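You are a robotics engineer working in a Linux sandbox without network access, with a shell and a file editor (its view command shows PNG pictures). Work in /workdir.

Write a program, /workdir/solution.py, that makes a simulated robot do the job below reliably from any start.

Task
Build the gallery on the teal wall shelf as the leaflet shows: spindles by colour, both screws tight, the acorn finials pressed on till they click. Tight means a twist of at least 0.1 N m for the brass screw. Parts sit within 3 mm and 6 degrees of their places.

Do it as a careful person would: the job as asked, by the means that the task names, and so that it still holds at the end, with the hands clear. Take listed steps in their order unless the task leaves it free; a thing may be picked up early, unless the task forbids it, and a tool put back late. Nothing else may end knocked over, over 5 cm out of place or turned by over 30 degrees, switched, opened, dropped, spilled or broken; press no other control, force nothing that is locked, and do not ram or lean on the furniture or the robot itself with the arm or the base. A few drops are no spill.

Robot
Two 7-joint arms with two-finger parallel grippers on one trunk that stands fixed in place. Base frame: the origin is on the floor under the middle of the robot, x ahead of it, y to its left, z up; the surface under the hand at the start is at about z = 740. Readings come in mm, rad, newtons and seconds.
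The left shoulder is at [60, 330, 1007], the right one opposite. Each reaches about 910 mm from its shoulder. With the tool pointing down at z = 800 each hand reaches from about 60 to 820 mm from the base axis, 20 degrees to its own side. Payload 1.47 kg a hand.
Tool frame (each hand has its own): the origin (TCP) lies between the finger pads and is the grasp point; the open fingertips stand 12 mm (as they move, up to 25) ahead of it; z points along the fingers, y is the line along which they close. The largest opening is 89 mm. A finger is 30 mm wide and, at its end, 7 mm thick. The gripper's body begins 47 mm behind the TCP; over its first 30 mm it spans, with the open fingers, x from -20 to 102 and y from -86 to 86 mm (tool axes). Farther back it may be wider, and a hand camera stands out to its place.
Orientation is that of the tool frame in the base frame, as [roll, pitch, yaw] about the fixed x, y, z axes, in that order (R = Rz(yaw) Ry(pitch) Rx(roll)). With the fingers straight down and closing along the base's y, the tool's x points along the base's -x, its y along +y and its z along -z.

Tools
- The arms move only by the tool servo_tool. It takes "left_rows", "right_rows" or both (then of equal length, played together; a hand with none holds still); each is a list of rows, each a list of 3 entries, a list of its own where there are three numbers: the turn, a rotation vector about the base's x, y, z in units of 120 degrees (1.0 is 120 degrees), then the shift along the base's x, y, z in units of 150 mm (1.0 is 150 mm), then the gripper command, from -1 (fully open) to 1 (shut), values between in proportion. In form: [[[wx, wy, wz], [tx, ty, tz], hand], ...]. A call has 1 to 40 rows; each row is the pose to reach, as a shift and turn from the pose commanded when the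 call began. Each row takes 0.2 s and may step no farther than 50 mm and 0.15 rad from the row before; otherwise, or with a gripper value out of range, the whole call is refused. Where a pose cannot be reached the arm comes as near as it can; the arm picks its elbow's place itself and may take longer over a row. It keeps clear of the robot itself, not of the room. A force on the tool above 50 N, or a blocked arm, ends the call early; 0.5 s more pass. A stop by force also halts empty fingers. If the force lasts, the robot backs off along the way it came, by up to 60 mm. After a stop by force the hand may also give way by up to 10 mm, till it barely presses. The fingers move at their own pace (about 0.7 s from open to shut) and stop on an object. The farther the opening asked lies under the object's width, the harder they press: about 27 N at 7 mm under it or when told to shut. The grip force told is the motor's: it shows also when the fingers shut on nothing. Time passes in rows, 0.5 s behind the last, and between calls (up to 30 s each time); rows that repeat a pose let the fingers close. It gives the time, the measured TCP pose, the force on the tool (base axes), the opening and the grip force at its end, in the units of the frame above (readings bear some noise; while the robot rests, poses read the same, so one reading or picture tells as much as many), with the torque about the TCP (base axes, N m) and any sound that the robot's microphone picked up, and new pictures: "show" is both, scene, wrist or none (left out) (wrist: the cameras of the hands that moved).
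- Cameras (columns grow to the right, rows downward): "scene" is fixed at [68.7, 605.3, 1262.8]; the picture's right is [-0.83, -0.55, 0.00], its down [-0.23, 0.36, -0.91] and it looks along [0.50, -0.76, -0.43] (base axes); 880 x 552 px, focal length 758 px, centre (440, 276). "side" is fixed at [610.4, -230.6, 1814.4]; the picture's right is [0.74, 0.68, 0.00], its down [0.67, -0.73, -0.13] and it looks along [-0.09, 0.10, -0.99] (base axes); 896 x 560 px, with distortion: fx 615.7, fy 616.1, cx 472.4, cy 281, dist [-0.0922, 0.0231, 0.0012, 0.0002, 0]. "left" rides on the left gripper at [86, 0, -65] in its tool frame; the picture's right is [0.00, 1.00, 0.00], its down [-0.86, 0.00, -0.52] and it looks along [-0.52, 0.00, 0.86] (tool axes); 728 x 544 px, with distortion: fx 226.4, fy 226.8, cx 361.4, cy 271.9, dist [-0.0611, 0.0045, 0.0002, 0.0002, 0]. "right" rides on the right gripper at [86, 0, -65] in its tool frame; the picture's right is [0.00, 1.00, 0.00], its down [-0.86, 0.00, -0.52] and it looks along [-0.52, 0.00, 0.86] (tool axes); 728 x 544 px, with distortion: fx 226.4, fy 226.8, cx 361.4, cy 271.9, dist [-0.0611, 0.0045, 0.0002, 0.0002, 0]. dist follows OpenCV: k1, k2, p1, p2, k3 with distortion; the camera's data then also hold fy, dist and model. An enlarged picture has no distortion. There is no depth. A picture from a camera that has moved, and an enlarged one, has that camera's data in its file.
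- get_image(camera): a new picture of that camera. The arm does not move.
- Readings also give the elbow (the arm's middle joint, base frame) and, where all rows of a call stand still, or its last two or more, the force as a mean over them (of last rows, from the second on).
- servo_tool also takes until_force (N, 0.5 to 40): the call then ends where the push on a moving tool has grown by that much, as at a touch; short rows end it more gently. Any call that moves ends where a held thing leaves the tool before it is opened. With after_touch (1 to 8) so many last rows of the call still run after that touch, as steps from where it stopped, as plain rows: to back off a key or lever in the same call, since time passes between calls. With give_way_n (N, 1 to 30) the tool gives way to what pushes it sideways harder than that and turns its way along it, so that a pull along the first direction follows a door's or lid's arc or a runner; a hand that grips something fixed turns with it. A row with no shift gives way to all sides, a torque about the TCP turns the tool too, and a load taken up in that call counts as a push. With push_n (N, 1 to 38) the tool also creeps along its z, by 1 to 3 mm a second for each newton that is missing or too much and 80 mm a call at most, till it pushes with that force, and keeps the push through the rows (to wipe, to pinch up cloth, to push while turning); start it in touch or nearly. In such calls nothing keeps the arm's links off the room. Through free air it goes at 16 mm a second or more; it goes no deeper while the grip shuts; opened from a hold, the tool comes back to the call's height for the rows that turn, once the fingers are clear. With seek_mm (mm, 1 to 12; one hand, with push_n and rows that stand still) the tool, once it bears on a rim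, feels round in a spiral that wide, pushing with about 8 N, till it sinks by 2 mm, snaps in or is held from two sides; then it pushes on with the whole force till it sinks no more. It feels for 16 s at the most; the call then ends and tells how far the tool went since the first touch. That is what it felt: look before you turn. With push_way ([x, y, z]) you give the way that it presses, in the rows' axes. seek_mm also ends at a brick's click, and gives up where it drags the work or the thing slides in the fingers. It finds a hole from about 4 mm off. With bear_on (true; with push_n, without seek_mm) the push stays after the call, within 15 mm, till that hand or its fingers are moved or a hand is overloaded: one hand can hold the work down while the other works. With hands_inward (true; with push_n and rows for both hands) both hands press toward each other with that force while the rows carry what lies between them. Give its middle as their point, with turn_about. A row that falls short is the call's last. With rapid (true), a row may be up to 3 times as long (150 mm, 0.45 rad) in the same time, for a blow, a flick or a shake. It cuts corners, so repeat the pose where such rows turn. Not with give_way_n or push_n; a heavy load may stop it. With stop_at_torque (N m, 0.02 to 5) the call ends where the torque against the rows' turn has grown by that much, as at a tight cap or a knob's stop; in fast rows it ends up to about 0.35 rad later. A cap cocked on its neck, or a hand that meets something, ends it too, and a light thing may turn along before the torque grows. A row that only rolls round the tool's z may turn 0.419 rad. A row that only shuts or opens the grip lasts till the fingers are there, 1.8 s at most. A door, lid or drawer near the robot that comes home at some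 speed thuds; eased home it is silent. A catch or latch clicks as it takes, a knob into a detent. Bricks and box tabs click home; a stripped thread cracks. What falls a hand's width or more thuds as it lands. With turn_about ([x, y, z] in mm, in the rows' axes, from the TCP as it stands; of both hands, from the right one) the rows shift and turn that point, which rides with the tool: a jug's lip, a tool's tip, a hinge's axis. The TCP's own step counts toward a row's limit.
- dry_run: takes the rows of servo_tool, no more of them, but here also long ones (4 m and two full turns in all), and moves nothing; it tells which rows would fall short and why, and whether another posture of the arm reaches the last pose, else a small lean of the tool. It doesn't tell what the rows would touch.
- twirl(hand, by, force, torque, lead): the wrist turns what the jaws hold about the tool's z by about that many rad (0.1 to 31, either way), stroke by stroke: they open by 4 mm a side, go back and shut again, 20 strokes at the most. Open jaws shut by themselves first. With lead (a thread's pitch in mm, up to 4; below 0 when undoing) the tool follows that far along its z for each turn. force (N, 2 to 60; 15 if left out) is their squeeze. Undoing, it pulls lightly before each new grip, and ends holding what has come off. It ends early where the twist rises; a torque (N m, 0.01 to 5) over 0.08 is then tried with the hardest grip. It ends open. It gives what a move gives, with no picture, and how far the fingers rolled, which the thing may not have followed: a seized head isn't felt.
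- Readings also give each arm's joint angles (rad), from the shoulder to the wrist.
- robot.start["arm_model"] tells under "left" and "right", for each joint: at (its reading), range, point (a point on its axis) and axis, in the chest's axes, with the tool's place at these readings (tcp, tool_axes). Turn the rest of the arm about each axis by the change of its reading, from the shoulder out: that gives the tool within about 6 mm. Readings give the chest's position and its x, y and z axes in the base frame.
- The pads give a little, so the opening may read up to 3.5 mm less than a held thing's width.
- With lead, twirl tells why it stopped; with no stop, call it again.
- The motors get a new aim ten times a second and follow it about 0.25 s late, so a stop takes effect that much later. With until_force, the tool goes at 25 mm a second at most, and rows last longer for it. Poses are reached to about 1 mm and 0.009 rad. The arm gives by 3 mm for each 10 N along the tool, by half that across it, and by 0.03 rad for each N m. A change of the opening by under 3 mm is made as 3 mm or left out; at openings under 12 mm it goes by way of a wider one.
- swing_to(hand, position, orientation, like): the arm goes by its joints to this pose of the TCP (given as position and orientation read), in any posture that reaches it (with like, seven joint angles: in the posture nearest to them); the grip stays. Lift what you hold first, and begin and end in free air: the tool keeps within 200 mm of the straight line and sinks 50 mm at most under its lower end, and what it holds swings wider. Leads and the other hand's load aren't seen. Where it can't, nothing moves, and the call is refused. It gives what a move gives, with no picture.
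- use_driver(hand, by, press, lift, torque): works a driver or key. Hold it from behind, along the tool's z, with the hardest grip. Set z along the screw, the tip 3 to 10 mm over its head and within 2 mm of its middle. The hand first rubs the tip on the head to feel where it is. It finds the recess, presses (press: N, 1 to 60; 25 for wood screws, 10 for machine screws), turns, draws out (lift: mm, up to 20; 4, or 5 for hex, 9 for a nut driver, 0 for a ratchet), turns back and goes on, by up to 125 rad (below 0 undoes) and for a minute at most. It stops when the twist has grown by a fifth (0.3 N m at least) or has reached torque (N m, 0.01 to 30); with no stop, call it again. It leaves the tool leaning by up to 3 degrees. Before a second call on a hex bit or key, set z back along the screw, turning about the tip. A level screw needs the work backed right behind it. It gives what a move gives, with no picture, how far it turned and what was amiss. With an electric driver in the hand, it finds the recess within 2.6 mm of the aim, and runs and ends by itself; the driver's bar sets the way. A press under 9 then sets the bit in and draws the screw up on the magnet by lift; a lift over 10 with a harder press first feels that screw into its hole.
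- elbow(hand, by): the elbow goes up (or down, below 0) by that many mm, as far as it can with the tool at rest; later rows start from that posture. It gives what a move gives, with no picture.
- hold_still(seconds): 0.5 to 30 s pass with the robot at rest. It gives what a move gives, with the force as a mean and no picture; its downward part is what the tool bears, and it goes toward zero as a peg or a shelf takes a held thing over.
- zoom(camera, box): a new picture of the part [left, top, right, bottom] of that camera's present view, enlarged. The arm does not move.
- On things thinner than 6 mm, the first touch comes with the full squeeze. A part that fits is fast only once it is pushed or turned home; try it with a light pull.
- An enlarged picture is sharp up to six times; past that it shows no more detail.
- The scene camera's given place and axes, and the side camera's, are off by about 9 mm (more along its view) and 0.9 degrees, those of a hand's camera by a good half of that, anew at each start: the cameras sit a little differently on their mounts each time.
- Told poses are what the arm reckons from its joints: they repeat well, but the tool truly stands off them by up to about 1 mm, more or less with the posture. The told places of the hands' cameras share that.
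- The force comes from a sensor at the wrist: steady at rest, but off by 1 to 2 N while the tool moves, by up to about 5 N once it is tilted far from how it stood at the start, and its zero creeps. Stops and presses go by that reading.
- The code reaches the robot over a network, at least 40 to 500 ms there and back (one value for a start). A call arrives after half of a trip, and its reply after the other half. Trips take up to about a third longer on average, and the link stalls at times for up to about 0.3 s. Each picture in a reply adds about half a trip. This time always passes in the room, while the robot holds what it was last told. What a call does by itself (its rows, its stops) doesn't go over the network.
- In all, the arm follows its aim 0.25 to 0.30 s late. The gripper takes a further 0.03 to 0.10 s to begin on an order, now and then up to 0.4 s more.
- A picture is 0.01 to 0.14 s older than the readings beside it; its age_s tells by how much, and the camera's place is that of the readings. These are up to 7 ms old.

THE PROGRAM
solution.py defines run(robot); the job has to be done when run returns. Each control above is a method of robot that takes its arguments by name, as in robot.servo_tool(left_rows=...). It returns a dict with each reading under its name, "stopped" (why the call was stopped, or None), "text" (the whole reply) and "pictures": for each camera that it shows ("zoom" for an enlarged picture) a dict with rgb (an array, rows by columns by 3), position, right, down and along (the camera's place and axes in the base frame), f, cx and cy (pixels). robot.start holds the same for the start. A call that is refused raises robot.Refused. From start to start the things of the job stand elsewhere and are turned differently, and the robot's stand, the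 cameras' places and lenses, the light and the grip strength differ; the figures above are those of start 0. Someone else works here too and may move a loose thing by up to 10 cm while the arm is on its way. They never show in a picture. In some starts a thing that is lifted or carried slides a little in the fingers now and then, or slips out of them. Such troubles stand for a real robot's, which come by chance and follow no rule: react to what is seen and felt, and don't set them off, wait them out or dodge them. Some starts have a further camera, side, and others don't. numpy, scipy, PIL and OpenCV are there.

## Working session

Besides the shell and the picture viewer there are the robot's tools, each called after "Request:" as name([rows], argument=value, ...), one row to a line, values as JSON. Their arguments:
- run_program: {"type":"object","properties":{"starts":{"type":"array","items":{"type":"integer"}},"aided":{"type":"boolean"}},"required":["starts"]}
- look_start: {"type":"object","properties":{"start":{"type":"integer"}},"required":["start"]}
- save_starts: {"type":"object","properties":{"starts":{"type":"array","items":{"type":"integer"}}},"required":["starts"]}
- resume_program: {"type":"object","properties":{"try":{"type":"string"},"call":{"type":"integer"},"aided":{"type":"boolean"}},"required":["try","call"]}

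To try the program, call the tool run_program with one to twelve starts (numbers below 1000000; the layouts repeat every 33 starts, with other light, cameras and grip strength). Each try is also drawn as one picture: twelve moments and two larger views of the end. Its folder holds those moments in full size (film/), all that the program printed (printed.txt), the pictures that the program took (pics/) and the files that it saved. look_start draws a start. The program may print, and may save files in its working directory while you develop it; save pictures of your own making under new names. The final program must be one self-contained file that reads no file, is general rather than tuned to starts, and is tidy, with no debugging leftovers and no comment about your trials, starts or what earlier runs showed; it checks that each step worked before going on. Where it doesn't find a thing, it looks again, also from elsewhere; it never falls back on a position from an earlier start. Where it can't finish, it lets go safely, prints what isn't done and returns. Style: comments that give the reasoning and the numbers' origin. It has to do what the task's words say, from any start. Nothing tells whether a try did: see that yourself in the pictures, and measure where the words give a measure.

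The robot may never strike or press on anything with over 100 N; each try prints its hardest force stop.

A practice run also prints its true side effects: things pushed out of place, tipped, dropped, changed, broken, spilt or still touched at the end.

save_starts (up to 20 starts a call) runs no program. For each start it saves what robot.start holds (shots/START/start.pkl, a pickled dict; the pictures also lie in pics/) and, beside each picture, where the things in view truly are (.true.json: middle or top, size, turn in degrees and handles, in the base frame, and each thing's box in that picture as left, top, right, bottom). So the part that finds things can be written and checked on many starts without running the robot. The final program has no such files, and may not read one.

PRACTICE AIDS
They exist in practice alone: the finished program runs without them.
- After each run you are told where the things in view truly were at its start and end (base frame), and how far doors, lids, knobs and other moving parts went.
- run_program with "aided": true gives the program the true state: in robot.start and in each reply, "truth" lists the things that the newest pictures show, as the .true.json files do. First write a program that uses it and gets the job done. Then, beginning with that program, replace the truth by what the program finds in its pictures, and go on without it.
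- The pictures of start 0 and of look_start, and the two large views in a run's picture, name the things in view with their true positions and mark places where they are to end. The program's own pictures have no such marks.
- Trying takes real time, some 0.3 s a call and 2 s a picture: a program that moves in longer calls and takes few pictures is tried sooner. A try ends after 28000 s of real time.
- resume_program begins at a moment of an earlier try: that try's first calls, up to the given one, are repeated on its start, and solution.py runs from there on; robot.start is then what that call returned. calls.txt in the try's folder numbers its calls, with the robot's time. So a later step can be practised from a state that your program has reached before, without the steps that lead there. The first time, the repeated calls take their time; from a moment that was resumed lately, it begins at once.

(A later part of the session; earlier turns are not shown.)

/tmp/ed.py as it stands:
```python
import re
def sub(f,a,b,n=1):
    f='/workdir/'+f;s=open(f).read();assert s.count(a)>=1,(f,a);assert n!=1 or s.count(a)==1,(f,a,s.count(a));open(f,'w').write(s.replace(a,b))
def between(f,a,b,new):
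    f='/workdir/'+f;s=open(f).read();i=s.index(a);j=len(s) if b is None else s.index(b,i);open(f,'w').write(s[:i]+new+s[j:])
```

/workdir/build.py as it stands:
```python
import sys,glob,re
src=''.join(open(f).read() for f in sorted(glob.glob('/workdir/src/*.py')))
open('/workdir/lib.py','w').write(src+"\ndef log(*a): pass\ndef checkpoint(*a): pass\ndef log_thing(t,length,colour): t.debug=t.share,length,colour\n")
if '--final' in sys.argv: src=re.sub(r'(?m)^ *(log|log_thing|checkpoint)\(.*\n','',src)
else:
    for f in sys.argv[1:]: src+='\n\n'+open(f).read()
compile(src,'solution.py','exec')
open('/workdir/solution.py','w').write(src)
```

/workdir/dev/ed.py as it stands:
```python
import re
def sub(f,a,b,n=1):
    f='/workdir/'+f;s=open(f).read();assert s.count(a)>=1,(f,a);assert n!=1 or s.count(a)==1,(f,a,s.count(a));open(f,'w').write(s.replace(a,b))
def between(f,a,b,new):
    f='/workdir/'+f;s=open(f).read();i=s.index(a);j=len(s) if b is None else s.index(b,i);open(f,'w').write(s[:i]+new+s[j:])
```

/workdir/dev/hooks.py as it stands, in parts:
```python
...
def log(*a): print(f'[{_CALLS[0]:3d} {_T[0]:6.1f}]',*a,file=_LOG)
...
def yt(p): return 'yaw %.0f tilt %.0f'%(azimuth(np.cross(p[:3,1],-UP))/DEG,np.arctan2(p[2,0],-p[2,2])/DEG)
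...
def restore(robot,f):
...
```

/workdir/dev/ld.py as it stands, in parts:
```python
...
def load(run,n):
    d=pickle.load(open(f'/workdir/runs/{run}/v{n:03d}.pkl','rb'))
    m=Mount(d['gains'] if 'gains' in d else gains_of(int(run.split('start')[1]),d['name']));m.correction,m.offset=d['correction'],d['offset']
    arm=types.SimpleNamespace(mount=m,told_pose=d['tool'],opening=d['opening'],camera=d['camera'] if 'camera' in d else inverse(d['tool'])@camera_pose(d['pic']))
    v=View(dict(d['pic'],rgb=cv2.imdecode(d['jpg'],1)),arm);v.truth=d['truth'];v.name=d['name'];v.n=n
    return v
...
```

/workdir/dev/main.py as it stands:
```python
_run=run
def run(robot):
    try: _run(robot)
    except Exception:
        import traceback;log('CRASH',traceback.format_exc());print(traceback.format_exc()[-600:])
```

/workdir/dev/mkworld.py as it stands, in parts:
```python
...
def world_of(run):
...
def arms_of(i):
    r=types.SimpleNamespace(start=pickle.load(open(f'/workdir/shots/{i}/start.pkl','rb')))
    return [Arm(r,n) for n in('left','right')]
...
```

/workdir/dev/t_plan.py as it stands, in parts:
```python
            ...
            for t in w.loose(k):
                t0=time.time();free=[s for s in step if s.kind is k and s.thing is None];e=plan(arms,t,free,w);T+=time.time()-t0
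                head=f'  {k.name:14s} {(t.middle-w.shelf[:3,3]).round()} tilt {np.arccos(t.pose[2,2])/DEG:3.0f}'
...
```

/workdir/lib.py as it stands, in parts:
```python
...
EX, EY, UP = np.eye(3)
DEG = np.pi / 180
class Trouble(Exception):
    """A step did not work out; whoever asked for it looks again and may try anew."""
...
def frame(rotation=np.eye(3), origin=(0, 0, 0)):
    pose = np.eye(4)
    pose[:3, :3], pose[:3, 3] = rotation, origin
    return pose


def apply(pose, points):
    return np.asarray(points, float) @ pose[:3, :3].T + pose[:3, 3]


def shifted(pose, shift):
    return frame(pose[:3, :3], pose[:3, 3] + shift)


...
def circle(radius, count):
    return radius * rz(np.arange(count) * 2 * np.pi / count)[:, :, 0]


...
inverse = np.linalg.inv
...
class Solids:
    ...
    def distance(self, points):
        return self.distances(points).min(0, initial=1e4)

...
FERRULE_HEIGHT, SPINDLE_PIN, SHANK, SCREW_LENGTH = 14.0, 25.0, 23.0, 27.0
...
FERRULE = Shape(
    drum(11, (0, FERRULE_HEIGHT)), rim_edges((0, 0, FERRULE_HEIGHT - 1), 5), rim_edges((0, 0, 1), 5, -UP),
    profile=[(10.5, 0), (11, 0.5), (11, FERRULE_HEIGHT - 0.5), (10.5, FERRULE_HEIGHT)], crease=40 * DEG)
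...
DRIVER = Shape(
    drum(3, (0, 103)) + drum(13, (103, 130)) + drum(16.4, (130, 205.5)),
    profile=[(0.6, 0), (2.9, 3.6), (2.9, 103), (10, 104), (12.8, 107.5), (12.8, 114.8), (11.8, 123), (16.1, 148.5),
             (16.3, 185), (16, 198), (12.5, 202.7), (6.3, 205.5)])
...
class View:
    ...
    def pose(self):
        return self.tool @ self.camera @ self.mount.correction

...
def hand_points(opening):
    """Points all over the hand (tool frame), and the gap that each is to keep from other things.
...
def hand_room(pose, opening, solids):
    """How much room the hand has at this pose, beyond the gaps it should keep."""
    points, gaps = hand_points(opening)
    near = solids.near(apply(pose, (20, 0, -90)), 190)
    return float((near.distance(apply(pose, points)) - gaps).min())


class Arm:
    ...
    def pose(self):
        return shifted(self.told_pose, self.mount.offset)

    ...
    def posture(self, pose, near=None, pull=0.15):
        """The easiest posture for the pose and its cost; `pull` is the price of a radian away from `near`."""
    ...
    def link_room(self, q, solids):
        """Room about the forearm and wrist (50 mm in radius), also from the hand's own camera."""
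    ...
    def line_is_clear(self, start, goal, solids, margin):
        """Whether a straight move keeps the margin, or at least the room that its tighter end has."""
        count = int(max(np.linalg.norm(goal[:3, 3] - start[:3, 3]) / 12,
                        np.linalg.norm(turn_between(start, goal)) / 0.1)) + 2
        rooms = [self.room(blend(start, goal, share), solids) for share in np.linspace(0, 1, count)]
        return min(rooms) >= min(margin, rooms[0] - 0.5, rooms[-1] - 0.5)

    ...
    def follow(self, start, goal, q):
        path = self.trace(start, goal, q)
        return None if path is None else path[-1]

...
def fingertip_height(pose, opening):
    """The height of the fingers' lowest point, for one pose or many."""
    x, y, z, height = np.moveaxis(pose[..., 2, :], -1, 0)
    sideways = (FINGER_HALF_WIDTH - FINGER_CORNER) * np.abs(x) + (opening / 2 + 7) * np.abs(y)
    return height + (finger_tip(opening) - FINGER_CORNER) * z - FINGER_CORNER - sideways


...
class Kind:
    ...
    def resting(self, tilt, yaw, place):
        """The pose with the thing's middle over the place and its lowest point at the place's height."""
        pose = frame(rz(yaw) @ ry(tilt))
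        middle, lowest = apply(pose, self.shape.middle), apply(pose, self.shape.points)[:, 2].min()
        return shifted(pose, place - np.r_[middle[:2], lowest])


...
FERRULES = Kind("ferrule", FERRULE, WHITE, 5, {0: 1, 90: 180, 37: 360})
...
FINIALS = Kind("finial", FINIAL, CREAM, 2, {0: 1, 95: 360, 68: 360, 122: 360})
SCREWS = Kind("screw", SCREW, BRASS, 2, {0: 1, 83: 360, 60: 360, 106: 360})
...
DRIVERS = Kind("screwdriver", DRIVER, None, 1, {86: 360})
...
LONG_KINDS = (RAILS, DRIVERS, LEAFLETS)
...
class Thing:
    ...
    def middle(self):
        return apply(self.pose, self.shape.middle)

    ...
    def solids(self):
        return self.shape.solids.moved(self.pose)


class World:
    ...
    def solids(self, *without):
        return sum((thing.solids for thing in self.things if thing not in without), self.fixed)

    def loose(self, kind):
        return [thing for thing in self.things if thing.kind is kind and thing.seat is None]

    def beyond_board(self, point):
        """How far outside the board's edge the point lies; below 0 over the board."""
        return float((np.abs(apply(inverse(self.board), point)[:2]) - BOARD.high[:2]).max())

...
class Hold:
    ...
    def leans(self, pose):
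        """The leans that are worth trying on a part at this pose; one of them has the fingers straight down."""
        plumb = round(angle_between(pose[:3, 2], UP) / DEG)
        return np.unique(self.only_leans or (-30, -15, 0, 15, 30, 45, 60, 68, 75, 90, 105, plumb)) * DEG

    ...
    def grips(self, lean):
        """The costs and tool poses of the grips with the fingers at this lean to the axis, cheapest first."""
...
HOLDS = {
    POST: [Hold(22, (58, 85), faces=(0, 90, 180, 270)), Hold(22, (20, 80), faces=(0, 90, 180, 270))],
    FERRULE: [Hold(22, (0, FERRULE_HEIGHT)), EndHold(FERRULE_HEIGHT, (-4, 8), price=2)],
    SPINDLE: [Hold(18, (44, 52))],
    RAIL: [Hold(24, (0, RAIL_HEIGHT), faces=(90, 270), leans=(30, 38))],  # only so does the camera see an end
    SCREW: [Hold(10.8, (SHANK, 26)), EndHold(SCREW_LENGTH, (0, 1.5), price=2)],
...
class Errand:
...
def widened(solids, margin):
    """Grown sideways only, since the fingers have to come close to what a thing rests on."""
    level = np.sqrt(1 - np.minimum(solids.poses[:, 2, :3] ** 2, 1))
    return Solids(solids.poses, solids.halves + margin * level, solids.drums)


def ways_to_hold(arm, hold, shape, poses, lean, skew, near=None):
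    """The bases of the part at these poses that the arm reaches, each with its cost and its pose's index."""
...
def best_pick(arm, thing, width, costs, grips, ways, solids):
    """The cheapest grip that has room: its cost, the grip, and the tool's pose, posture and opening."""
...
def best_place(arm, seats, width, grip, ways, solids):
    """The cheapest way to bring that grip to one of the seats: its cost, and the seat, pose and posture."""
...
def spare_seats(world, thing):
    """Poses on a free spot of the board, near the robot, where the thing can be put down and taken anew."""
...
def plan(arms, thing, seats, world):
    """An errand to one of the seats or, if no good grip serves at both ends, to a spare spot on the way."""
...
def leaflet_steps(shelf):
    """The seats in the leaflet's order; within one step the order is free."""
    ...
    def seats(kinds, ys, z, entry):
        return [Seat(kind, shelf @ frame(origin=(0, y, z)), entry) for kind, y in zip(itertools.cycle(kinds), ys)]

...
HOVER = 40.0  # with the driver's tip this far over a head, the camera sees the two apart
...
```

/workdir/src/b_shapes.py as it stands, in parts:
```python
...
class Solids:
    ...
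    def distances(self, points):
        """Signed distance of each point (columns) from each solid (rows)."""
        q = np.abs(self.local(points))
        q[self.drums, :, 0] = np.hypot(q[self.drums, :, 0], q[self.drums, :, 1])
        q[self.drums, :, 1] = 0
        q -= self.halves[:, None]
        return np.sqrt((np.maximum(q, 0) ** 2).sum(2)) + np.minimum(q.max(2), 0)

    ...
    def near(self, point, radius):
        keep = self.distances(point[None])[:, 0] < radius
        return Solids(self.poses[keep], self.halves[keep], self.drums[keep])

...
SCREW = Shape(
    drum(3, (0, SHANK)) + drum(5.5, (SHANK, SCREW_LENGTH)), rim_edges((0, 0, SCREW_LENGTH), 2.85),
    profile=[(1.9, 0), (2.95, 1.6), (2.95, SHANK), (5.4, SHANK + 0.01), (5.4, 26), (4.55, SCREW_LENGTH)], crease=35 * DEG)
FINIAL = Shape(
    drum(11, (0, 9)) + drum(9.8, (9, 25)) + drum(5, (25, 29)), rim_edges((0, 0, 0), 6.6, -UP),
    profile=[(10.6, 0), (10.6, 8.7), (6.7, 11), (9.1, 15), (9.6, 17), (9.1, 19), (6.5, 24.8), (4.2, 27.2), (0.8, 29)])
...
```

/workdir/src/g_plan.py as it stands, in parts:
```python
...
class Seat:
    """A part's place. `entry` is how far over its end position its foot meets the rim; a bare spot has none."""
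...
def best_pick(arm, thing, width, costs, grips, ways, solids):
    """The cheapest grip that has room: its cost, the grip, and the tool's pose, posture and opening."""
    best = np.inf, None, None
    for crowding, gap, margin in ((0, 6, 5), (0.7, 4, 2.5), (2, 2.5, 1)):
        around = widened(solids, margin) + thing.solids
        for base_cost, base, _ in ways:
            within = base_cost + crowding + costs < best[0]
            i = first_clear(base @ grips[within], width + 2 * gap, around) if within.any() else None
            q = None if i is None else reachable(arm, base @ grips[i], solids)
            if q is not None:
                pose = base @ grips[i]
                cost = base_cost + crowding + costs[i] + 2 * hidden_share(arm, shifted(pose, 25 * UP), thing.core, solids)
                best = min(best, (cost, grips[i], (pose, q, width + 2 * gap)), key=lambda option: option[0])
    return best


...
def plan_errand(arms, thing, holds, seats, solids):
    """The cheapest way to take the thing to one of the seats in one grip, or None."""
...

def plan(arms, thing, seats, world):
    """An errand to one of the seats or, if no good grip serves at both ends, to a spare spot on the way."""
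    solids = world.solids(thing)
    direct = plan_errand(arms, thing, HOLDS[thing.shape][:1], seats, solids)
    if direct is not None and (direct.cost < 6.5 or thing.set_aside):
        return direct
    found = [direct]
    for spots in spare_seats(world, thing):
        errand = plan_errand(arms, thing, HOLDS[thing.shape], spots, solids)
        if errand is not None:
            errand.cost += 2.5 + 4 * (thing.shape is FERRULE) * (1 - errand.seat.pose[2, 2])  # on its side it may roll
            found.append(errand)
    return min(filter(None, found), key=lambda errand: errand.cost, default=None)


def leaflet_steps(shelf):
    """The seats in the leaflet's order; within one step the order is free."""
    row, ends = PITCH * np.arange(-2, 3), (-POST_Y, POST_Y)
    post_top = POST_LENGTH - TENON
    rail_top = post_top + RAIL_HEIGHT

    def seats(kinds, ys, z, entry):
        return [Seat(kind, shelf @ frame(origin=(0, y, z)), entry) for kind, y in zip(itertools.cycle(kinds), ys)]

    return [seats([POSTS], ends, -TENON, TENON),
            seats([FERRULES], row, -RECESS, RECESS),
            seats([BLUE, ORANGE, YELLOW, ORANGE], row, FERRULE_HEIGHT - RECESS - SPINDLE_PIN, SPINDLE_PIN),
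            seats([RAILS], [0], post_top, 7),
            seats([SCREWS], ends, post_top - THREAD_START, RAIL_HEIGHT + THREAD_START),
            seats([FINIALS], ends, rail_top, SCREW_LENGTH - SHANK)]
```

```bash
cd /workdir/dev; cat > x_res.py <<'EOF'
_run=run
def run(robot):
    job=restore(robot,RESUME)
    globals()['Bench']=lambda robot: job
    try: _run(robot)
    except Exception:
        import traceback;log('CRASH',traceback.format_exc());print(traceback.format_exc()[-600:])
EOF
cd ..; python3 build.py dev/hooks.py dev/main.py; cd dev; cat mkworld.py; (time python3 t_sw.py 68 75) 2>&1 & (time python3 t_plan.py 11 15 0) 2>&1; wait
```

```text
import sys,time
sys.path.insert(0,'/workdir/dev')
from ld import *
KINDS={k.name:k for k in SMALL_KINDS+LONG_KINDS}
def world_of(run):
    import os
    f=f'/workdir/runs/{run}/world.pkl'
    if not os.path.exists(f):
        vs=[load(run,n) for n in SV];S=shelf_of(run);w=World(S);w.find_board(vs)
        for k in LONG_KINDS: w.find_long(k,vs,*((apply(S,(330,0,0)),200) if k is LEAFLETS else (apply(S,(0,0,0)),400)))
        w.find_small(vs)
        pickle.dump((w.shelf,w.board,[(t.kind.name,t.pose,t.merit) for t in w.things]),open(f,'wb'))
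    S,B,T=pickle.load(open(f,'rb'));w=World(S);w.board=B
    for n,p,m in T:
        t=Thing(KINDS[n],p);t.merit=m;w.things.append(t)
    return w
def arms_of(i):
    r=types.SimpleNamespace(start=pickle.load(open(f'/workdir/shots/{i}/start.pkl','rb')))
    return [Arm(r,n) for n in('left','right')]
def yt(p): return 'yaw %4.0f tilt %4.0f'%(azimuth(np.cross(p[:3,1],-UP))/DEG,np.arctan2(p[2,0],-p[2,2])/DEG)
68.0 (707, 207) ....11221...........................
68.0 (707, 159) ..21112111..........................
68.0 (707, 57) 31111111112.........................
68.0 (657, 207) ...11111112.........................
68.0 (607, 207) ..2111111112........................
68.0 (557, 207) ..11111211112.......................
68.0 (608, 57) 1111112211111......................1
68.0 (557, 7) 11122222111111...................311
68.0 (707, -63) 11111111111.......................21
68.0 (707, -263) 1222211111......................1111
68.0 (557, -263) 11222111111111..............21111111
68.0 (557, -63) 111222221111112.................1111
75.0 (707, 207) ...2122212..........................
75.0 (707, 159) ..21122211..........................
75.0 (707, 57) 21112222112.........................
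75.0 (657, 207) ...11222112.........................
75.0 (607, 207) ..2112222112........................
75.0 (557, 207) ..11122222112.......................
75.0 (608, 57) 1112222221111......................1
75.0 (557, 7) 11122222211111....................11
75.0 (707, -63) 11122221111.......................21
75.0 (707, -263) 2222221111......................1111
75.0 (557, -263) 12222111111111..............31111111
75.0 (557, -63) 122222221111113.................1111

real	0m39.494s
user	0m39.092s
sys	0m0.068s
start 11 [ 608.87 -129.71  768.97]
  post           [153. 198.  13.] tilt   0 r 7.9 yaw   75 tilt   60 open 34 -> -135.0 yaw   90 tilt   60 [ 0.27  1.14  0.17  1.02  1.21  0.74 -1.87] [-0.31  0.68  0.07  1.72  0.99  1.32 -2.39]
  ferrule        [-198. -308.  -18.] tilt  90 RELAY r 6.7 Hold yaw  174 tilt   60 open 34 -> [-119.  127.  -14.] yaw   30 tilt    5
  screw          [  56. -254.  -16.] tilt  83 RELAY r 5.4 Hold yaw -147 tilt    0 open 22.8 -> [-134.  118.  -17.] yaw   30 tilt   -0
  finial         [ -77. -270.  -10.] tilt  95 r 6.0 yaw  123 tilt   -5 open 33.2 -> 135.0 yaw  -45 tilt   90 [-0.16  0.31  0.03  2.28 -0.16  0.5  -2.13] [ 1.06  1.05 -0.12  1.29 -1.35  1.65  2.34]
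  finial         [  21. -391.  -10.] tilt  95 r 6.5 yaw -152 tilt   -5 open 33.2 -> -135.0 yaw   45 tilt   90 [-0.35  0.63  0.    1.75  0.1   0.7   2.23] [ 0.4   0.6  -0.71  2.38  2.23  1.71 -2.69]
  time 21
start 15 [606.54 -26.36 768.65]
  post           [190. 239. -18.] tilt  90 RELAY l 13.3 Hold yaw   32 tilt   15 open 34 -> [-144. -139.   -9.] yaw  -60 tilt   15
  screw          [  47. -276.  -16.] tilt  83 NO PLAN
  finial         [  59. -356.  -10.] tilt  95 RELAY r 5.1 EndHold yaw  120 tilt    0 open 41 -> [-138.   24.   -9.] yaw  -90 tilt    0
      then NO PLAN
  finial         [ -22. -379.  -10.] tilt  95 RELAY r 5.0 EndHold yaw   87 tilt    0 open 41 -> [-138.   24.   -9.] yaw  -90 tilt    0
      then NO PLAN
  time 19
start 0 [ 555.98 -129.07  769.06]
  screw          [  51. -212.  -16.] tilt  83 RELAY r 6.4 Hold yaw  163 tilt   -0 open 22.8 -> [-84. 125. -17.] yaw  180 tilt   -0
  finial         [  29. -389.  -10.] tilt  95 r 6.0 yaw  -72 tilt   -5 open 33.2 -> 135.0 yaw  -45 tilt   90 [-0.34  0.59 -0.03  1.79  0.12  0.82  0.8 ] [ 0.91  0.97  0.22  1.44 -1.51  1.87  2.44]
  finial         [ -26. -424.  -19.] tilt  95 r 6.8 yaw   91 tilt   -5 open 29.2 -> -135.0 yaw   75 tilt   90 [-0.43  0.45  0.02  2.08 -0.16  0.58 -1.87] [-0.24  0.64 -0.21  2.05  1.49  1.75 -2.69]
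  time 15

real	1m11.341s
user	1m10.877s
sys	0m0.126s
```

```bash
cd /workdir/dev; cat > t_why.py <<'EOF'
from mkworld import *
def built(w,upto):
    for step in leaflet_steps(w.shelf)[:upto]:
        for s in step:
            l=w.loose(s.kind)
            if l: t=l[0];s.thing=t;t.seat=s;t.pose=s.pose
def why(w,arms,t,seats,holds):
    S=w.solids(t);shape=t.shape
    for arm in arms:
      for hold in holds:
        for lean in hold.leans(t.pose):
            picks=ways_to_hold(arm,hold,shape,[t.pose],lean,0.3,arm.joints)
            places=ways_to_hold(arm,hold,shape,[s.pose for s in seats],lean,0.1)
            if not picks: continue
            c,g=hold.grips(lean)
            op=hold.width+5;P,G=hand_points(op);best=(-99,)
            for _,base,_ in picks[:4]:
                for j,gg in enumerate(g[::3]):
                    D=(widened(S.near(t.middle,250),1)+t.solids).distances(apply(base@gg,P))-G
                    a,b=np.unravel_index(D.argmin(),D.shape)
                    best=max(best,(round(D.min(),1),3*j,int(a),tuple(P[b].round())))
            high=(fingertip_height(places[0][1]@g,hold.width)>seats[places[0][2]].floor+1.3) if places else np.zeros(len(g),bool)
            r=best_pick(arm,t,hold.width,c[high],g[high],picks,S) if high.any() else (None,None,None)
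            print(arm.name,type(hold).__name__,'lean',round(lean/DEG),'picks',len(picks),'places',len(places),'high',high.sum(),len(g),'room',best,'pick',r[0],'place',None if r[1] is None else best_place(arm,seats,hold.width,r[1],places,S)[0])
if __name__=='__main__':
    w=world_of('009_start15');arms=arms_of(15)
    t=min(w.loose(SCREWS),key=lambda t:np.linalg.norm((t.middle-w.shelf[:3,3])[:2]-(47,-276)));print(apply(inverse(w.shelf),t.middle),w.shelf[:3,:3].T@t.pose[:3,2])
    for o in w.things: print(o.kind.name,apply(inverse(w.shelf),o.middle).round(),o.pose[:3,2].round(2))
    built(w,4)
    for sp in spare_seats(w,t): why(w,arms[1:],t,sp,HOLDS[SCREW])
    f=min(w.loose(FINIALS),key=lambda t:np.linalg.norm((t.middle-w.shelf[:3,3])[:2]-(59,-356)))
    built(w,5);seats=leaflet_steps(w.shelf)[5]
    e=plan(arms,f,seats,w);f.pose=e.seat.pose;print(f.pose)
    why(w,arms,f,seats,HOLDS[FINIAL][:1])
EOF
time python3 t_why.py; grep -n "SHELF =" -B12 -A22 ../src/b_shapes.py
```

```text
[  47.69 -275.63  -15.68] [-0.71  0.69  0.12]
rail [-119.   43.  -12.] [0.01 0.   1.  ]
screwdriver [ 116. -288.   -4.] [-0. -1. -0.]
leaflet [270. -82. 100.] [0.51 0.06 0.86]
yellow spindle [-94. 349.  25.] [-0.  0.  1.]
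finial [  60. -356.  -10.] [-0.86 -0.5  -0.09]
ferrule [-133. -291.  -13.] [ 0. -0.  1.]
blue spindle [-94. 294.  25.] [0. 0. 1.]
post [112. 293.  22.] [0. 0. 1.]
orange spindle [-24. 324.  25.] [0. 0. 1.]
finial [ -21. -379.  -10.] [ 0.99 -0.05 -0.09]
post [189. 240. -18.] [ 0.85  0.53 -0.  ]
ferrule [  33. -427.  -22.] [0. 0. 1.]
orange spindle [-94. 239.  25.] [0. 0. 1.]
ferrule [ -28. -435.  -22.] [-0.  0.  1.]
blue spindle [-24. 269.  26.] [ 0. -0.  1.]
ferrule [-178. -222.  -13.] [ 0. -0.  1.]
ferrule [ -42. -190.  -13.] [-0.  0.  1.]
screw [ -66. -257.  -16.] [-0.62  0.77  0.12]
screw [  48. -276.  -16.] [-0.71  0.69  0.12]
right Hold lean -30 picks 3 places 9 high 9 568 room (np.float64(-4.4), 537, 1, (np.float64(-12.0), np.float64(-15.0), np.float64(21.0))) pick inf place None
right Hold lean -15 picks 3 places 8 high 11 568 room (np.float64(-5.9), 489, 2, (np.float64(-16.0), np.float64(15.0), np.float64(0.0))) pick inf place None
right Hold lean 0 picks 3 places 7 high 7 510 room (np.float64(-18.1), 492, 0, (np.float64(-53.0), np.float64(-20.0), np.float64(-84.0))) pick inf place None
right Hold lean 15 picks 3 places 7 high 81 568 room (np.float64(-48.7), 543, 0, (np.float64(-42.0), np.float64(-42.0), np.float64(-215.0))) pick inf place None
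right Hold lean 45 picks 3 places 12 high 9 568 room (np.float64(-2.8), 522, 2, (np.float64(16.0), np.float64(-15.0), np.float64(9.0))) pick inf place None
right Hold lean 60 picks 3 places 12 high 8 551 room (np.float64(-0.8), 546, 1, (np.float64(15.0), np.float64(15.0), np.float64(24.0))) pick inf place None
right Hold lean 68 picks 3 places 12 high 11 550 room (np.float64(-0.6), 546, 1, (np.float64(12.0), np.float64(15.0), np.float64(25.0))) pick inf place None
right Hold lean 75 picks 3 places 12 high 18 550 room (np.float64(-1.0), 546, 2, (np.float64(8.0), np.float64(-21.0), np.float64(16.0))) pick inf place None
right Hold lean 83 picks 3 places 12 high 56 550 room (np.float64(-0.6), 546, 2, (np.float64(8.0), np.float64(-21.0), np.float64(16.0))) pick inf place None
right Hold lean 90 picks 3 places 12 high 12 542 room (np.float64(-0.7), 531, 1, (np.float64(-12.0), np.float64(15.0), np.float64(25.0))) pick inf place None
right Hold lean 105 picks 3 places 12 high 8 550 room (np.float64(-3.9), 399, 1, (np.float64(-8.0), np.float64(15.0), np.float64(25.0))) pick inf place None
right EndHold lean -30 picks 2 places 24 high 6 550 room (np.float64(-1.4), 531, 2, (np.float64(8.0), np.float64(30.0), np.float64(9.0))) pick inf place None
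right EndHold lean -15 picks 2 places 24 high 6 550 room (np.float64(-0.2), 549, 2, (np.float64(8.0), np.float64(30.0), np.float64(16.0))) pick inf place None
right EndHold lean 0 picks 2 places 24 high 34 493 room (np.float64(0.0), 492, 2, (np.float64(-9.0), np.float64(-30.0), np.float64(16.0))) pick inf place None
right EndHold lean 15 picks 2 places 24 high 6 550 room (np.float64(-0.2), 549, 2, (np.float64(-9.0), np.float64(-30.0), np.float64(16.0))) pick inf place None
right EndHold lean 30 picks 2 places 24 high 6 550 room (np.float64(-1.4), 531, 2, (np.float64(-9.0), np.float64(-30.0), np.float64(9.0))) pick inf place None
right EndHold lean 45 picks 1 places 20 high 4 550 room (np.float64(-2.7), 546, 2, (np.float64(-16.0), np.float64(-23.0), np.float64(8.0))) pick inf place None
right EndHold lean 60 picks 1 places 18 high 6 550 room (np.float64(-4.1), 501, 1, (np.float64(-15.0), np.float64(-23.0), np.float64(24.0))) pick inf place None
right EndHold lean 68 picks 1 places 16 high 7 550 room (np.float64(-6.3), 549, 27, (np.float64(-53.0), np.float64(20.0), np.float64(-84.0))) pick inf place None
right EndHold lean 75 picks 1 places 16 high 8 550 room (np.float64(-8.2), 399, 1, (np.float64(-53.0), np.float64(-20.0), np.float64(-111.0))) pick inf place None
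right EndHold lean 83 picks 1 places 14 high 16 550 room (np.float64(-17.2), 549, 0, (np.float64(-53.0), np.float64(-20.0), np.float64(-84.0))) pick inf place None
right EndHold lean 90 picks 1 places 14 high 28 532 room (np.float64(-30.4), 528, 0, (np.float64(-53.0), np.float64(-20.0), np.float64(-124.0))) pick inf place None
right EndHold lean 105 picks 1 places 14 high 92 550 room (np.float64(-75.6), 516, 0, (np.float64(-42.0), np.float64(-42.0), np.float64(-215.0))) pick inf place None
[[ -0.09   0.     1.   468.87]
 [  0.     1.     0.    -1.97]
 [ -1.     0.    -0.09 759.9 ]
 [  0.     0.     0.     1.  ]]
left Hold lean 60 picks 3 places 27 high 24 698 room (np.float64(-6.3), 651, 27, (np.float64(101.0), np.float64(-14.0), np.float64(-91.0))) pick inf place None
left Hold lean 68 picks 3 places 24 high 30 700 room (np.float64(-5.3), 684, 27, (np.float64(113.0), np.float64(-14.0), np.float64(-84.0))) pick inf place None
left Hold lean 75 picks 3 places 24 high 37 681 room (np.float64(-2.6), 645, 28, (np.float64(113.0), np.float64(-14.0), np.float64(-84.0))) pick inf place None
left Hold lean 90 picks 3 places 24 high 84 644 room (np.float64(2.3), 387, 39, (np.float64(12.0), np.float64(13.0), np.float64(21.0))) pick inf place None
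left Hold lean 95 picks 3 places 24 high 97 664 room (np.float64(2.2), 663, 39, (np.float64(12.0), np.float64(13.0), np.float64(21.0))) pick inf place None
left Hold lean 105 picks 3 places 23 high 131 681 room (np.float64(2.2), 678, 39, (np.float64(12.0), np.float64(-13.0), np.float64(21.0))) pick 1.6095166547276731 place inf
right Hold lean 60 picks 3 places 28 high 24 698 room (np.float64(-6.3), 651, 27, (np.float64(101.0), np.float64(-14.0), np.float64(-91.0))) pick inf place None
right Hold lean 68 picks 3 places 27 high 30 700 room (np.float64(-5.3), 684, 27, (np.float64(113.0), np.float64(-14.0), np.float64(-84.0))) pick inf place None
right Hold lean 75 picks 3 places 26 high 37 681 room (np.float64(-2.6), 645, 28, (np.float64(113.0), np.float64(-14.0), np.float64(-84.0))) pick inf place None
right Hold lean 90 picks 3 places 24 high 84 644 room (np.float64(2.3), 387, 39, (np.float64(12.0), np.float64(13.0), np.float64(21.0))) pick inf place None
right Hold lean 95 picks 3 places 24 high 97 664 room (np.float64(2.2), 663, 39, (np.float64(12.0), np.float64(13.0), np.float64(21.0))) pick inf place None
right Hold lean 105 picks 3 places 24 high 131 681 room (np.float64(2.2), 678, 39, (np.float64(12.0), np.float64(-13.0), np.float64(21.0))) pick 1.608954873050882 place inf
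197-    def stand_out(seen, _):
198-        return np.ones(len(seen), bool)
199-
200-
201-# All sizes were measured in calibrated close-ups. A part's origin is the middle of its foot and its
202-# z axis points up once it is built in. The shelf's origin is the middle hole in its top face, with
203-# x toward the backboard and y along the row of holes.
204-PITCH, POST_Y = 44.0, 135.0
205-SHELF_HEIGHT, RECESS, TENON, POST_LENGTH, RAIL_HEIGHT = 20.0, 3.0, 15.0, 85.0, 16.0
206-FERRULE_HEIGHT, SPINDLE_PIN, SHANK, SCREW_LENGTH = 14.0, 25.0, 23.0, 27.0
207-THREAD_START = 1.5  # how far a loose screw's tip sinks into its post
208-
209:SHELF = Shape(
210-    sum((box((76, 87), (-y, y), (0, z)) for y, z in ((160, 37), (135, 45), (110, 52), (80, 59), (45, 65))),
211-        box((-23, 87), (-160, 160), (-SHELF_HEIGHT, 0))),
212-    *(rim_edges((0, i * PITCH, 0), 11.53, count=32) for i in range(-2, 3)),
213-    *(rim_edges((0, i * PITCH, -RECESS), 4.7, count=16) for i in range(-2, 3)),
214-    *(square_rim_edges((0, y, 0), 6.75) for y in (-POST_Y, POST_Y)),
215-    *(line_edges((-23, y, 0), (70, y, 0), UP, UP, 3) for y in (-160, 160)),
216-    line_edges((-23, -160, 0), (-23, 160, 0), UP, UP, 3))
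217-POST = Shape(
218-    box((-11, 11), (-11, 11), (TENON, POST_LENGTH)) + box((-6.5, 6.5), (-6.5, 6.5), (0, TENON)),
219-    box_edges((-10.85, 10.85), (-10.85, 10.85), (TENON + 0.15, POST_LENGTH - 0.15)),
220-    box_edges((-6.4, 6.4), (-6.4, 6.4), (0.1, TENON + 2)),
221-    *(rim_edges((0, 0, POST_LENGTH), radius, count=20) for radius in (3, 5)))
222-FERRULE = Shape(
223-    drum(11, (0, FERRULE_HEIGHT)), rim_edges((0, 0, FERRULE_HEIGHT - 1), 5), rim_edges((0, 0, 1), 5, -UP),
224-    profile=[(10.5, 0), (11, 0.5), (11, FERRULE_HEIGHT - 0.5), (10.5, FERRULE_HEIGHT)], crease=40 * DEG)
225-SPINDLE = Shape(
226-    drum(4.5, (0, 91)) + drum(9, (SPINDLE_PIN, 62)) + drum(7, (62, 85)),
227-    profile=[(3.4, 0), (4.45, 2), (4.5, 25), (8.35, 25.01), (8.35, 29.2), (5.55, 34), (6.7, 37.5), (8.8, 43.1),
228-             (9.05, 50.2), (8.7, 56), (4.9, 70.2), (7.1, 75.2), (7.1, 76), (5.15, 79.7), (6.8, 81.7), (6.8, 83.7),
229-             (4.05, 83.71), (4, 88.6), (2.1, 91)])
230-RAIL = Shape(
231-    box((-12, 12), (-152, 152), (0, RAIL_HEIGHT)), box_edges((-12, 12), (-152, 152), (0, RAIL_HEIGHT), 2.5),
real	1m21.007s
user	1m21.108s
sys	0m0.072s
```

```bash
cd /workdir/dev; ls ../shots; python3 - <<'EOF'
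import json,glob,numpy as np
sh={0:(556,-129),1:(707,24),2:(658,24),3:(608,21),4:(608,21),8:(608,21),5:(558,-77),6:(659,73),7:(658,-126),9:(608,71),10:(658,-80),11:(609,-130),12:(659,-29),13:(608,-78),14:(608,-78),15:(607,-26),18:(706,-129)}
for i in range(20):
    T={}
    for f in glob.glob(f'/workdir/shots/{i}/pics/*.true.json'):
        d=json.load(open(f))
        for t in (d if isinstance(d,list) else d.get('things',[])): T[t['name']]=t
    s=sh.get(i)
    far=[(n,[round(x) for x in t.get('centre',t.get('top'))]) for n,t in T.items() if t.get('centre',t.get('top'))[0]>(s[0]+70 if s else 700) and abs(t.get('centre',t.get('top'))[1]-(s[1] if s else 0))<230]
    print(i,s,len(T),far)
EOF
sed -n 232,283p ../src/b_shapes.py
```

```text
0
1
10
11
12
13
14
15
16
17
18
19
2
3
4
5
6
7
8
9
0 (556, -129) 8 [('square post', [688, 76, 791])]
1 (707, 24) 8 []
2 (658, 24) 8 []
3 (608, 21) 8 []
4 (608, 21) 8 []
5 (558, -77) 8 []
6 (659, 73) 8 []
7 (658, -126) 8 []
8 (608, 21) 8 []
9 (608, 71) 8 []
10 (658, -80) 8 []
11 (609, -130) 8 [('square post', [761, 70, 782])]
12 (659, -29) 8 []
13 (608, -78) 8 []
14 (608, -78) 8 [('square post', [765, -125, 782])]
15 (607, -26) 8 []
16 None 8 []
17 None 8 []
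18 (706, -129) 8 [('square post', [790, 68, 791])]
19 None 8 []
    *(rim_edges((0, y, RAIL_HEIGHT), 3.3, count=20) for y in (-POST_Y, POST_Y)))
# The rail's sides fit a picture wherever it is slid along them; only its ends and holes tell.
TELLTALES = {RAIL: [Shape(RAIL.solids, RAIL.edges[np.abs(RAIL.edges[:, 1]) > POST_Y - 5])]}
SCREW = Shape(
    drum(3, (0, SHANK)) + drum(5.5, (SHANK, SCREW_LENGTH)), rim_edges((0, 0, SCREW_LENGTH), 2.85),
    profile=[(1.9, 0), (2.95, 1.6), (2.95, SHANK), (5.4, SHANK + 0.01), (5.4, 26), (4.55, SCREW_LENGTH)], crease=35 * DEG)
FINIAL = Shape(
    drum(11, (0, 9)) + drum(9.8, (9, 25)) + drum(5, (25, 29)), rim_edges((0, 0, 0), 6.6, -UP),
    profile=[(10.6, 0), (10.6, 8.7), (6.7, 11), (9.1, 15), (9.6, 17), (9.1, 19), (6.5, 24.8), (4.2, 27.2), (0.8, 29)])

DRIVER = Shape(
    drum(3, (0, 103)) + drum(13, (103, 130)) + drum(16.4, (130, 205.5)),
    profile=[(0.6, 0), (2.9, 3.6), (2.9, 103), (10, 104), (12.8, 107.5), (12.8, 114.8), (11.8, 123), (16.1, 148.5),
             (16.3, 185), (16, 198), (12.5, 202.7), (6.3, 205.5)])
DRIVER_TIP = Shape(  # its four blades, two of them along x, and the rim at which the round shank ends
    Solids(), *(line_edges(way * a + low * UP, way * b + high * UP, UP, UP, 0.7) for way in circle(1, 4)
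                for a, low, b, high in ((0.8, 0, 2.9, 3.6), (2.9, 3.6, 2.9, 15))),
    profile=[(2.9, 15), (2.9, 18), (2.8, 19)], crease=100 * DEG)
LEAFLET = Shape(  # an A3 card that leans back by 30 degrees; here it stands upright, its face toward -x
    box((0, 8), (-240, 240), (0, 297)), box_edges((0, 0.1), (-210, 210), (0, 297), 6))

# The board with the blocks that are fixed on it: two spindle racks, the post rack and the screw block.
BOARD_THICKNESS = 9.0
BOARD_BOXES = [((-165, 165), (-400, 400), (0, 9)), ((-87.7, -51.7), (215, 375), (9, 35)),
               ((-17.7, 18.3), (245, 350), (9, 35)), ((60.3, 100.3), (240, 350), (9, 24)),
               ((22.3, 48.3), (-290, -205), (9, 24))]
BOARD = Shape(sum((box(*bounds) for bounds in BOARD_BOXES), Solids()), *(box_edges(*bounds, 6) for bounds in BOARD_BOXES))


def finger_tip(opening):
    """How far the fingertips stand ahead of the TCP: they swing on 55 mm links (checked by touch)."""
    return np.sqrt(55.0 ** 2 - (opening / 2 - 8.5) ** 2) - 30.0


FINGER_HALF_WIDTH, FINGER_CORNER, PAD_LENGTH = 16.0, 3.0, 40.0
HAND_BODY = (box((-21, 24), (-50, 50), (-75, -46)) + box((-32, 34), (-52, 52), (-140, -75))
             + box((-53, -32), (-20, 20), (-124, -84)) + box((-42, 42), (-42, 42), (-215, -140))
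             + box((-14, 14), (-14, 14), (-14, 14)).moved(frame(ry(-31 * DEG), (94, 0, -79)))
             + box((-30, 30), (-6, 6), (-6, 6)).moved(frame(ry(-33 * DEG), (60, 0, -108))))
PALM = box((-21, 28), (-54, 54), (-120, -45))  # what hides things from the hand's own camera


def finger_solids(opening):
    """Both fingers in the tool frame: their plates, and what carries the plates."""
    tip, half = finger_tip(opening), opening / 2
    corner = (np.interp(opening, (10, 40, 89), (53, 66, 82)), np.interp(opening, (10, 40, 89), (-44, -51, -69)))
    plate = box((-FINGER_HALF_WIDTH, FINGER_HALF_WIDTH), (half, half + 7), (tip - 41, tip))
    links = (box((-8.5, 8.5), (half + 7, half + 13.5), (tip - 42, tip - 8.5))
             + box((-14, 14), (half + 2, half + 18), (tip - 70, tip - 41))
             + bar((half + 11, tip - 47), corner, 7.5, 7) + bar(corner, (42, -80), 7.5, 7))
    flip = frame(rz(np.pi))
    return plate + plate.moved(flip), links + links.moved(flip)
```

```bash
cd /workdir/dev; python3 - <<'EOF'
from ed import *
sub('src/g_plan.py','((0, 6, 5), (0.7, 4, 2.5), (2, 2.5, 1))','((0, 6, 5), (0.7, 4, 2.5), (2, 2.5, 1), (5, 1.7, -0.3))')
between('src/g_plan.py','def plan(arms, thing, seats, world):','def leaflet_steps','''def plan(arms, thing, seats, world):
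    """An errand to one of the seats or, if no good grip serves at both ends, to a spare spot on the way."""
    solids, holds = world.solids(thing), HOLDS[thing.shape]
    direct = plan_errand(arms, thing, holds[:1], seats, solids)
    if direct is not None and (direct.cost < 6.5 or thing.set_aside):
        return direct
    found = [direct]
    for spots in spare_seats(world, thing):
        while errand := plan_errand(arms, thing, holds, spots, solids):
            pose = errand.seat.pose
            if thing.shape is FERRULE and pose[2, 2] > 0.5:
                pose = thing.kind.resting(0, 0, np.r_[pose[:2, 3], world.board_top])
            if plan_errand(world.arms, Thing(thing.kind, pose), holds[:1], seats, solids):
                errand.cost += 2.5 + 4 * (thing.shape is FERRULE) * (1 - errand.seat.pose[2, 2])  # on its side it may roll
                found.append(errand)
                break
            spots.remove(errand.seat)
    return min(filter(None, found), key=lambda errand: errand.cost, default=None)


''')
EOF
grep -n "plan(" ../src/*.py | grep -v Plan
```

```text
../src/g_plan.py:233:def plan(arms, thing, seats, world):
../src/h_job.py:248:            errands = [plan(self.arms, thing, [seat for seat in seats if seat.kind is kind], world)
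../src/h_job.py:270:            errand = plan([arm], thing, seats, world)
```

```bash
cd /workdir/dev; python3 - <<'EOF'
from ed import *
between('src/g_plan.py','def plan(arms, thing, seats, world):','def leaflet_steps','''def plan(takers, thing, seats, world, arms):
    """An errand for one of the takers: to a seat or, if no good grip serves at both ends, to a spare spot."""
    solids, holds = world.solids(thing), HOLDS[thing.shape]
    direct = plan_errand(takers, thing, holds[:1], seats, solids)
    if direct is not None and (direct.cost < 6.5 or thing.set_aside):
        return direct
    found = [direct]
    for spots in spare_seats(world, thing):
        while errand := plan_errand(takers, thing, holds, spots, solids):
            rest = errand.seat.pose
            errand.cost += 2.5 + 4 * (thing.shape is FERRULE) * (1 - rest[2, 2])  # on its side it may roll
            found.append(errand)
            if thing.shape is FERRULE and rest[2, 2] > 0.5:
                rest = thing.kind.resting(0, 0, np.r_[rest[:2, 3], world.board_top])
            if plan_errand(arms, Thing(thing.kind, rest), holds[:1], seats, solids):
                break
            errand.cost += 5  # from there it would have to be set aside once more
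            spots.remove(errand.seat)
    return min(filter(None, found), key=lambda errand: errand.cost, default=None)


def plan_tow(arms, ferrule, seats, world):
    """The shortest straight slide that brings a standing ferrule to where a hand can take it."""
    solids, on_board = world.solids(ferrule), ferrule.middle[2] > world.board_top + FERRULE_HEIGHT / 4
    for length, way in itertools.product(range(40, 221, 20), circle(1, 36)):
        swept = ferrule.middle + np.arange(10, length + 1, 5)[:, None, None] * way + circle(11, 12)
        stays_level = not on_board or world.beyond_board(ferrule.middle + length * way) < -8
        if stays_level and solids.distance(swept.reshape(-1, 3)).min() > 2:
            short_of_it = Thing(FERRULES, shifted(ferrule.pose, (length - 15) * way))
            if plan_errand(arms, short_of_it, HOLDS[FERRULE][:1], seats, solids):
                return length * way
    raise Trouble("a ferrule stands where no hand gets at it")


''')
sub('src/h_job.py','''plan(self.arms, thing, [seat for seat in seats if seat.kind is kind], world)''','''plan(self.arms, thing, [seat for seat in seats if seat.kind is kind], world, self.arms)''')
sub('src/h_job.py','plan([arm], thing, seats, world)','plan([arm], thing, seats, world, self.arms)')
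sub('dev/t_plan.py','plan(arms,t,free,w)','plan(arms,t,free,w,arms)',2)
EOF
cd ..; python3 build.py dev/hooks.py dev/main.py; cd dev; cat > t_tow.py <<'EOF'
from mkworld import *
from t_why import built
for i in (1,12):
    w=world_of(f'009_start{i}');arms=arms_of(i);built(w,1);seats=leaflet_steps(w.shelf)[1]
    for t in w.loose(FERRULES):
        if plan(arms,t,seats,w,arms) is None:
            print(i,t.middle,t.middle-w.shelf[:3,3],t.pose[:3,2],[(o.kind.name,(o.middle-w.shelf[:3,3]).round()) for o in w.things if o.kind in LONG_KINDS]);t0=time.time()
            s=plan_tow(arms,t,seats,w);print(s,time.time()-t0)
            foot=t.middle-7*UP
            e=plan(arms,w.loose(DRIVERS)[0],[Seat(DRIVERS,frame(origin=foot+4*UP),10,HOVER)],w,arms)
            print(e.arm.name,e.cost,yt(e.pick),yt(e.place),e.q_place,e.arm.follow(e.place,shifted(e.place,s),e.q_place),e.arm.line_is_clear(e.place,shifted(e.place,s),w.solids(t),4),hand_room(e.place,33,w.solids(t)))
EOF
(time python3 t_tow.py) 2>&1 & (time python3 t_plan.py 15 11) 2>&1; wait
```

```text
1 [847.08 -59.54 756.69] [139.67 -83.56 -13.  ] [-0. -0.  1.] [('rail', array([-113.,    1.,  -13.])), ('screwdriver', array([ 116., -288.,   -4.])), ('leaflet', array([ 247., -109.,  100.]))]
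[-13.89 -78.78   0.  ] 38.816956996917725
right 4.9739274320911235 yaw  -90 tilt  -15 yaw   15 tilt   75 [ 0.38  1.05 -0.    1.4   0.2  -0.63 -0.13] [ 0.19  0.95  0.06  1.62 -0.03 -0.73 -0.04] True 31.445461591817647
12 [814.78 -61.51 747.36] [155.9  -32.32 -22.01] [-0. -0.  1.] [('rail', array([-110.,  -34.,  -11.])), ('screwdriver', array([ 116., -288.,   -4.])), ('leaflet', array([285., -65., 100.]))]
[40.  0.  0.] 1.7049996852874756
Traceback (most recent call last):
  File "/workdir/dev/t_tow.py", line 11, in <module>
    print(e.arm.name,e.cost,yt(e.pick),yt(e.place),e.q_place,e.arm.follow(e.place,shifted(e.place,s),e.q_place),e.arm.line_is_clear(e.place,shifted(e.place,s),w.solids(t),4),hand_room(e.place,33,w.solids(t)))
          ^^^^^
AttributeError: 'NoneType' object has no attribute 'arm'

real	0m57.298s
user	0m56.842s
sys	0m0.076s
start 15 [606.54 -26.36 768.65]
  post           [190. 239. -18.] tilt  90 RELAY l 13.3 Hold yaw   32 tilt   15 open 34 -> [-144. -139.   -9.] yaw  -60 tilt   15
  screw          [  47. -276.  -16.] tilt  83 RELAY r 11.1 EndHold yaw   46 tilt    0 open 30.4 -> [-110.   24.  -17.] yaw  -90 tilt    0
  finial         [  59. -356.  -10.] tilt  95 RELAY r 5.1 EndHold yaw  120 tilt    0 open 41 -> [-111.   17.   -9.] yaw   60 tilt    0
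      then r 6.2 yaw  150 tilt   -5 open 33.2 -> -135.0 yaw   45 tilt   90 [ 0.7   0.47 -0.01  2.01 -0.13  0.63 -1.82] [-1.24  1.7   1.09  2.39 -0.86 -0.5  -1.1 ]
  finial         [ -22. -379.  -10.] tilt  95 RELAY r 5.0 EndHold yaw   87 tilt    0 open 41 -> [-111.   17.   -9.] yaw   60 tilt    0
      then l 6.5 yaw  150 tilt   -5 open 33.2 -> 135.0 yaw   30 tilt   90 [ 0.2   0.5   0.47  2.06 -0.43  0.58 -2.69] [ 1.    0.65 -0.2   2.03 -1.7   1.37  2.69]
  time 30
start 11 [ 608.87 -129.71  768.97]
  post           [153. 198.  13.] tilt   0 r 7.9 yaw   75 tilt   60 open 34 -> -135.0 yaw   90 tilt   60 [ 0.27  1.14  0.17  1.02  1.21  0.74 -1.87] [-0.31  0.68  0.07  1.72  0.99  1.32 -2.39]
  ferrule        [-198. -308.  -18.] tilt  90 RELAY r 6.7 Hold yaw  174 tilt   60 open 34 -> [-119.  127.  -14.] yaw   30 tilt    5
  screw          [  56. -254.  -16.] tilt  83 RELAY r 5.4 Hold yaw -147 tilt    0 open 22.8 -> [-134.  118.  -17.] yaw   30 tilt   -0
  finial         [ -77. -270.  -10.] tilt  95 r 6.0 yaw  123 tilt   -5 open 33.2 -> 135.0 yaw  -45 tilt   90 [-0.16  0.31  0.03  2.28 -0.16  0.5  -2.13] [ 1.06  1.05 -0.12  1.29 -1.35  1.65  2.34]
  finial         [  21. -391.  -10.] tilt  95 r 6.5 yaw -152 tilt   -5 open 33.2 -> -135.0 yaw   45 tilt   90 [-0.35  0.63  0.    1.75  0.1   0.7   2.23] [ 0.4   0.6  -0.71  2.38  2.23  1.71 -2.69]
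  time 28

real	1m6.148s
user	1m5.587s
sys	0m0.084s
```

```bash
cd /workdir/dev; cat > t_tow2.py <<'EOF'
from mkworld import *
from t_why import built,why
w=world_of(f'009_start12');arms=arms_of(12);built(w,1)
t=max(w.loose(FERRULES),key=lambda t:t.middle[0]);foot=t.middle-7*UP
s=Seat(DRIVERS,frame(origin=foot+4*UP),10,HOVER);d=w.loose(DRIVERS)[0]
why(w,arms[1:],d,[s],HOLDS[DRIVER])
arm=arms[1];hold=HOLDS[DRIVER][0];S=w.solids(d)
for lean in hold.leans(d.pose):
    for c,base,_ in ways_to_hold(arm,hold,DRIVER,[s.pose],lean,0.1):
        p=base@hold.grips(lean)[1][0];q=arm.posture(p)[0]
        print(yt(p),'%.1f'%c,hand_room(p,41,S),arm.link_room(q,S),q,arm.follow(p,shifted(p,60*UP),q) is not None)
EOF
python3 t_tow2.py
```

```text
right Hold lean 68 picks 1 places 8 high 534 534 room (np.float64(-0.9), 162, 12, (np.float64(-3.0), np.float64(32.0), np.float64(15.0))) pick inf place None
right Hold lean 75 picks 2 places 8 high 523 523 room (np.float64(2.6), 432, 28, (np.float64(-16.0), np.float64(-19.0), np.float64(20.0))) pick inf place None
yaw   15 tilt   68 0.9 53.10733465531027 78.28331751996856 [ 0.41  0.91 -0.    1.56  0.27 -0.53 -0.18] True
yaw   30 tilt   68 1.0 54.39931420160906 54.37657468985607 [ 0.11  0.94  0.16  1.51 -0.53 -0.5   0.23] True
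yaw    0 tilt   68 1.4 53.329847151503536 119.03979903451938 [ 0.69  1.06 -0.2   1.22  1.26 -0.49 -0.8 ] True
yaw   45 tilt   68 1.4 54.985405685684206 101.49304175208002 [ 0.21  0.82  0.1   1.36  1.87  0.46 -2.18] True
yaw  -30 tilt   68 1.4 46.42120489960203 103.8625320160447 [ 0.63  1.01 -0.16  1.08 -1.31  0.9   1.92] True
yaw   75 tilt   68 1.5 63.51251327652829 121.2398373858984 [ 0.07  1.11  0.07  0.9   1.28  1.07 -1.87] True
yaw   60 tilt   68 1.5 59.55744543299623 117.7041271520165 [-0.09  0.95  0.47  1.26  1.25  0.57 -1.98] True
yaw  -15 tilt   68 1.5 49.67651872634306 115.96765825469785 [ 0.26  0.88  0.32  1.33 -1.88  0.82  2.03] True
yaw  -15 tilt   75 1.4 36.69981589093975 109.35433331415393 [ 0.47  0.87  0.02  1.34 -1.9   0.78  2.23] True
yaw   45 tilt   75 1.5 41.85674803117444 77.3748179888772 [ 0.21  0.83  0.05  1.4   2.11  0.6  -2.39] True
yaw    0 tilt   75 1.5 40.88241704440081 72.15707972566432 [ 0.88  1.15 -0.56  1.39  0.9  -0.5  -0.13] True
yaw   15 tilt   75 1.5 40.62793276610661 58.47509646544718 [ 0.4   0.98  0.    1.54  0.21 -0.7  -0.13] True
yaw   30 tilt   75 1.5 41.25511028724305 37.31538912632219 [-0.07  1.05  0.49  1.54 -0.33 -0.61 -0.23] True
yaw   75 tilt   75 1.6 54.00517314893063 117.70412715201655 [ 0.02  1.14  0.14  0.92  1.37  1.09 -1.98] True
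yaw   60 tilt   75 1.6 46.41693373562247 98.14242391763361 [ 0.34  0.94 -0.29  1.28  1.93  1.   -2.13] True
yaw  -30 tilt   75 1.6 33.3190402464575 78.19061273859518 [ 0.81  1.07 -0.45  1.1  -1.22  0.83  2.03] True
```

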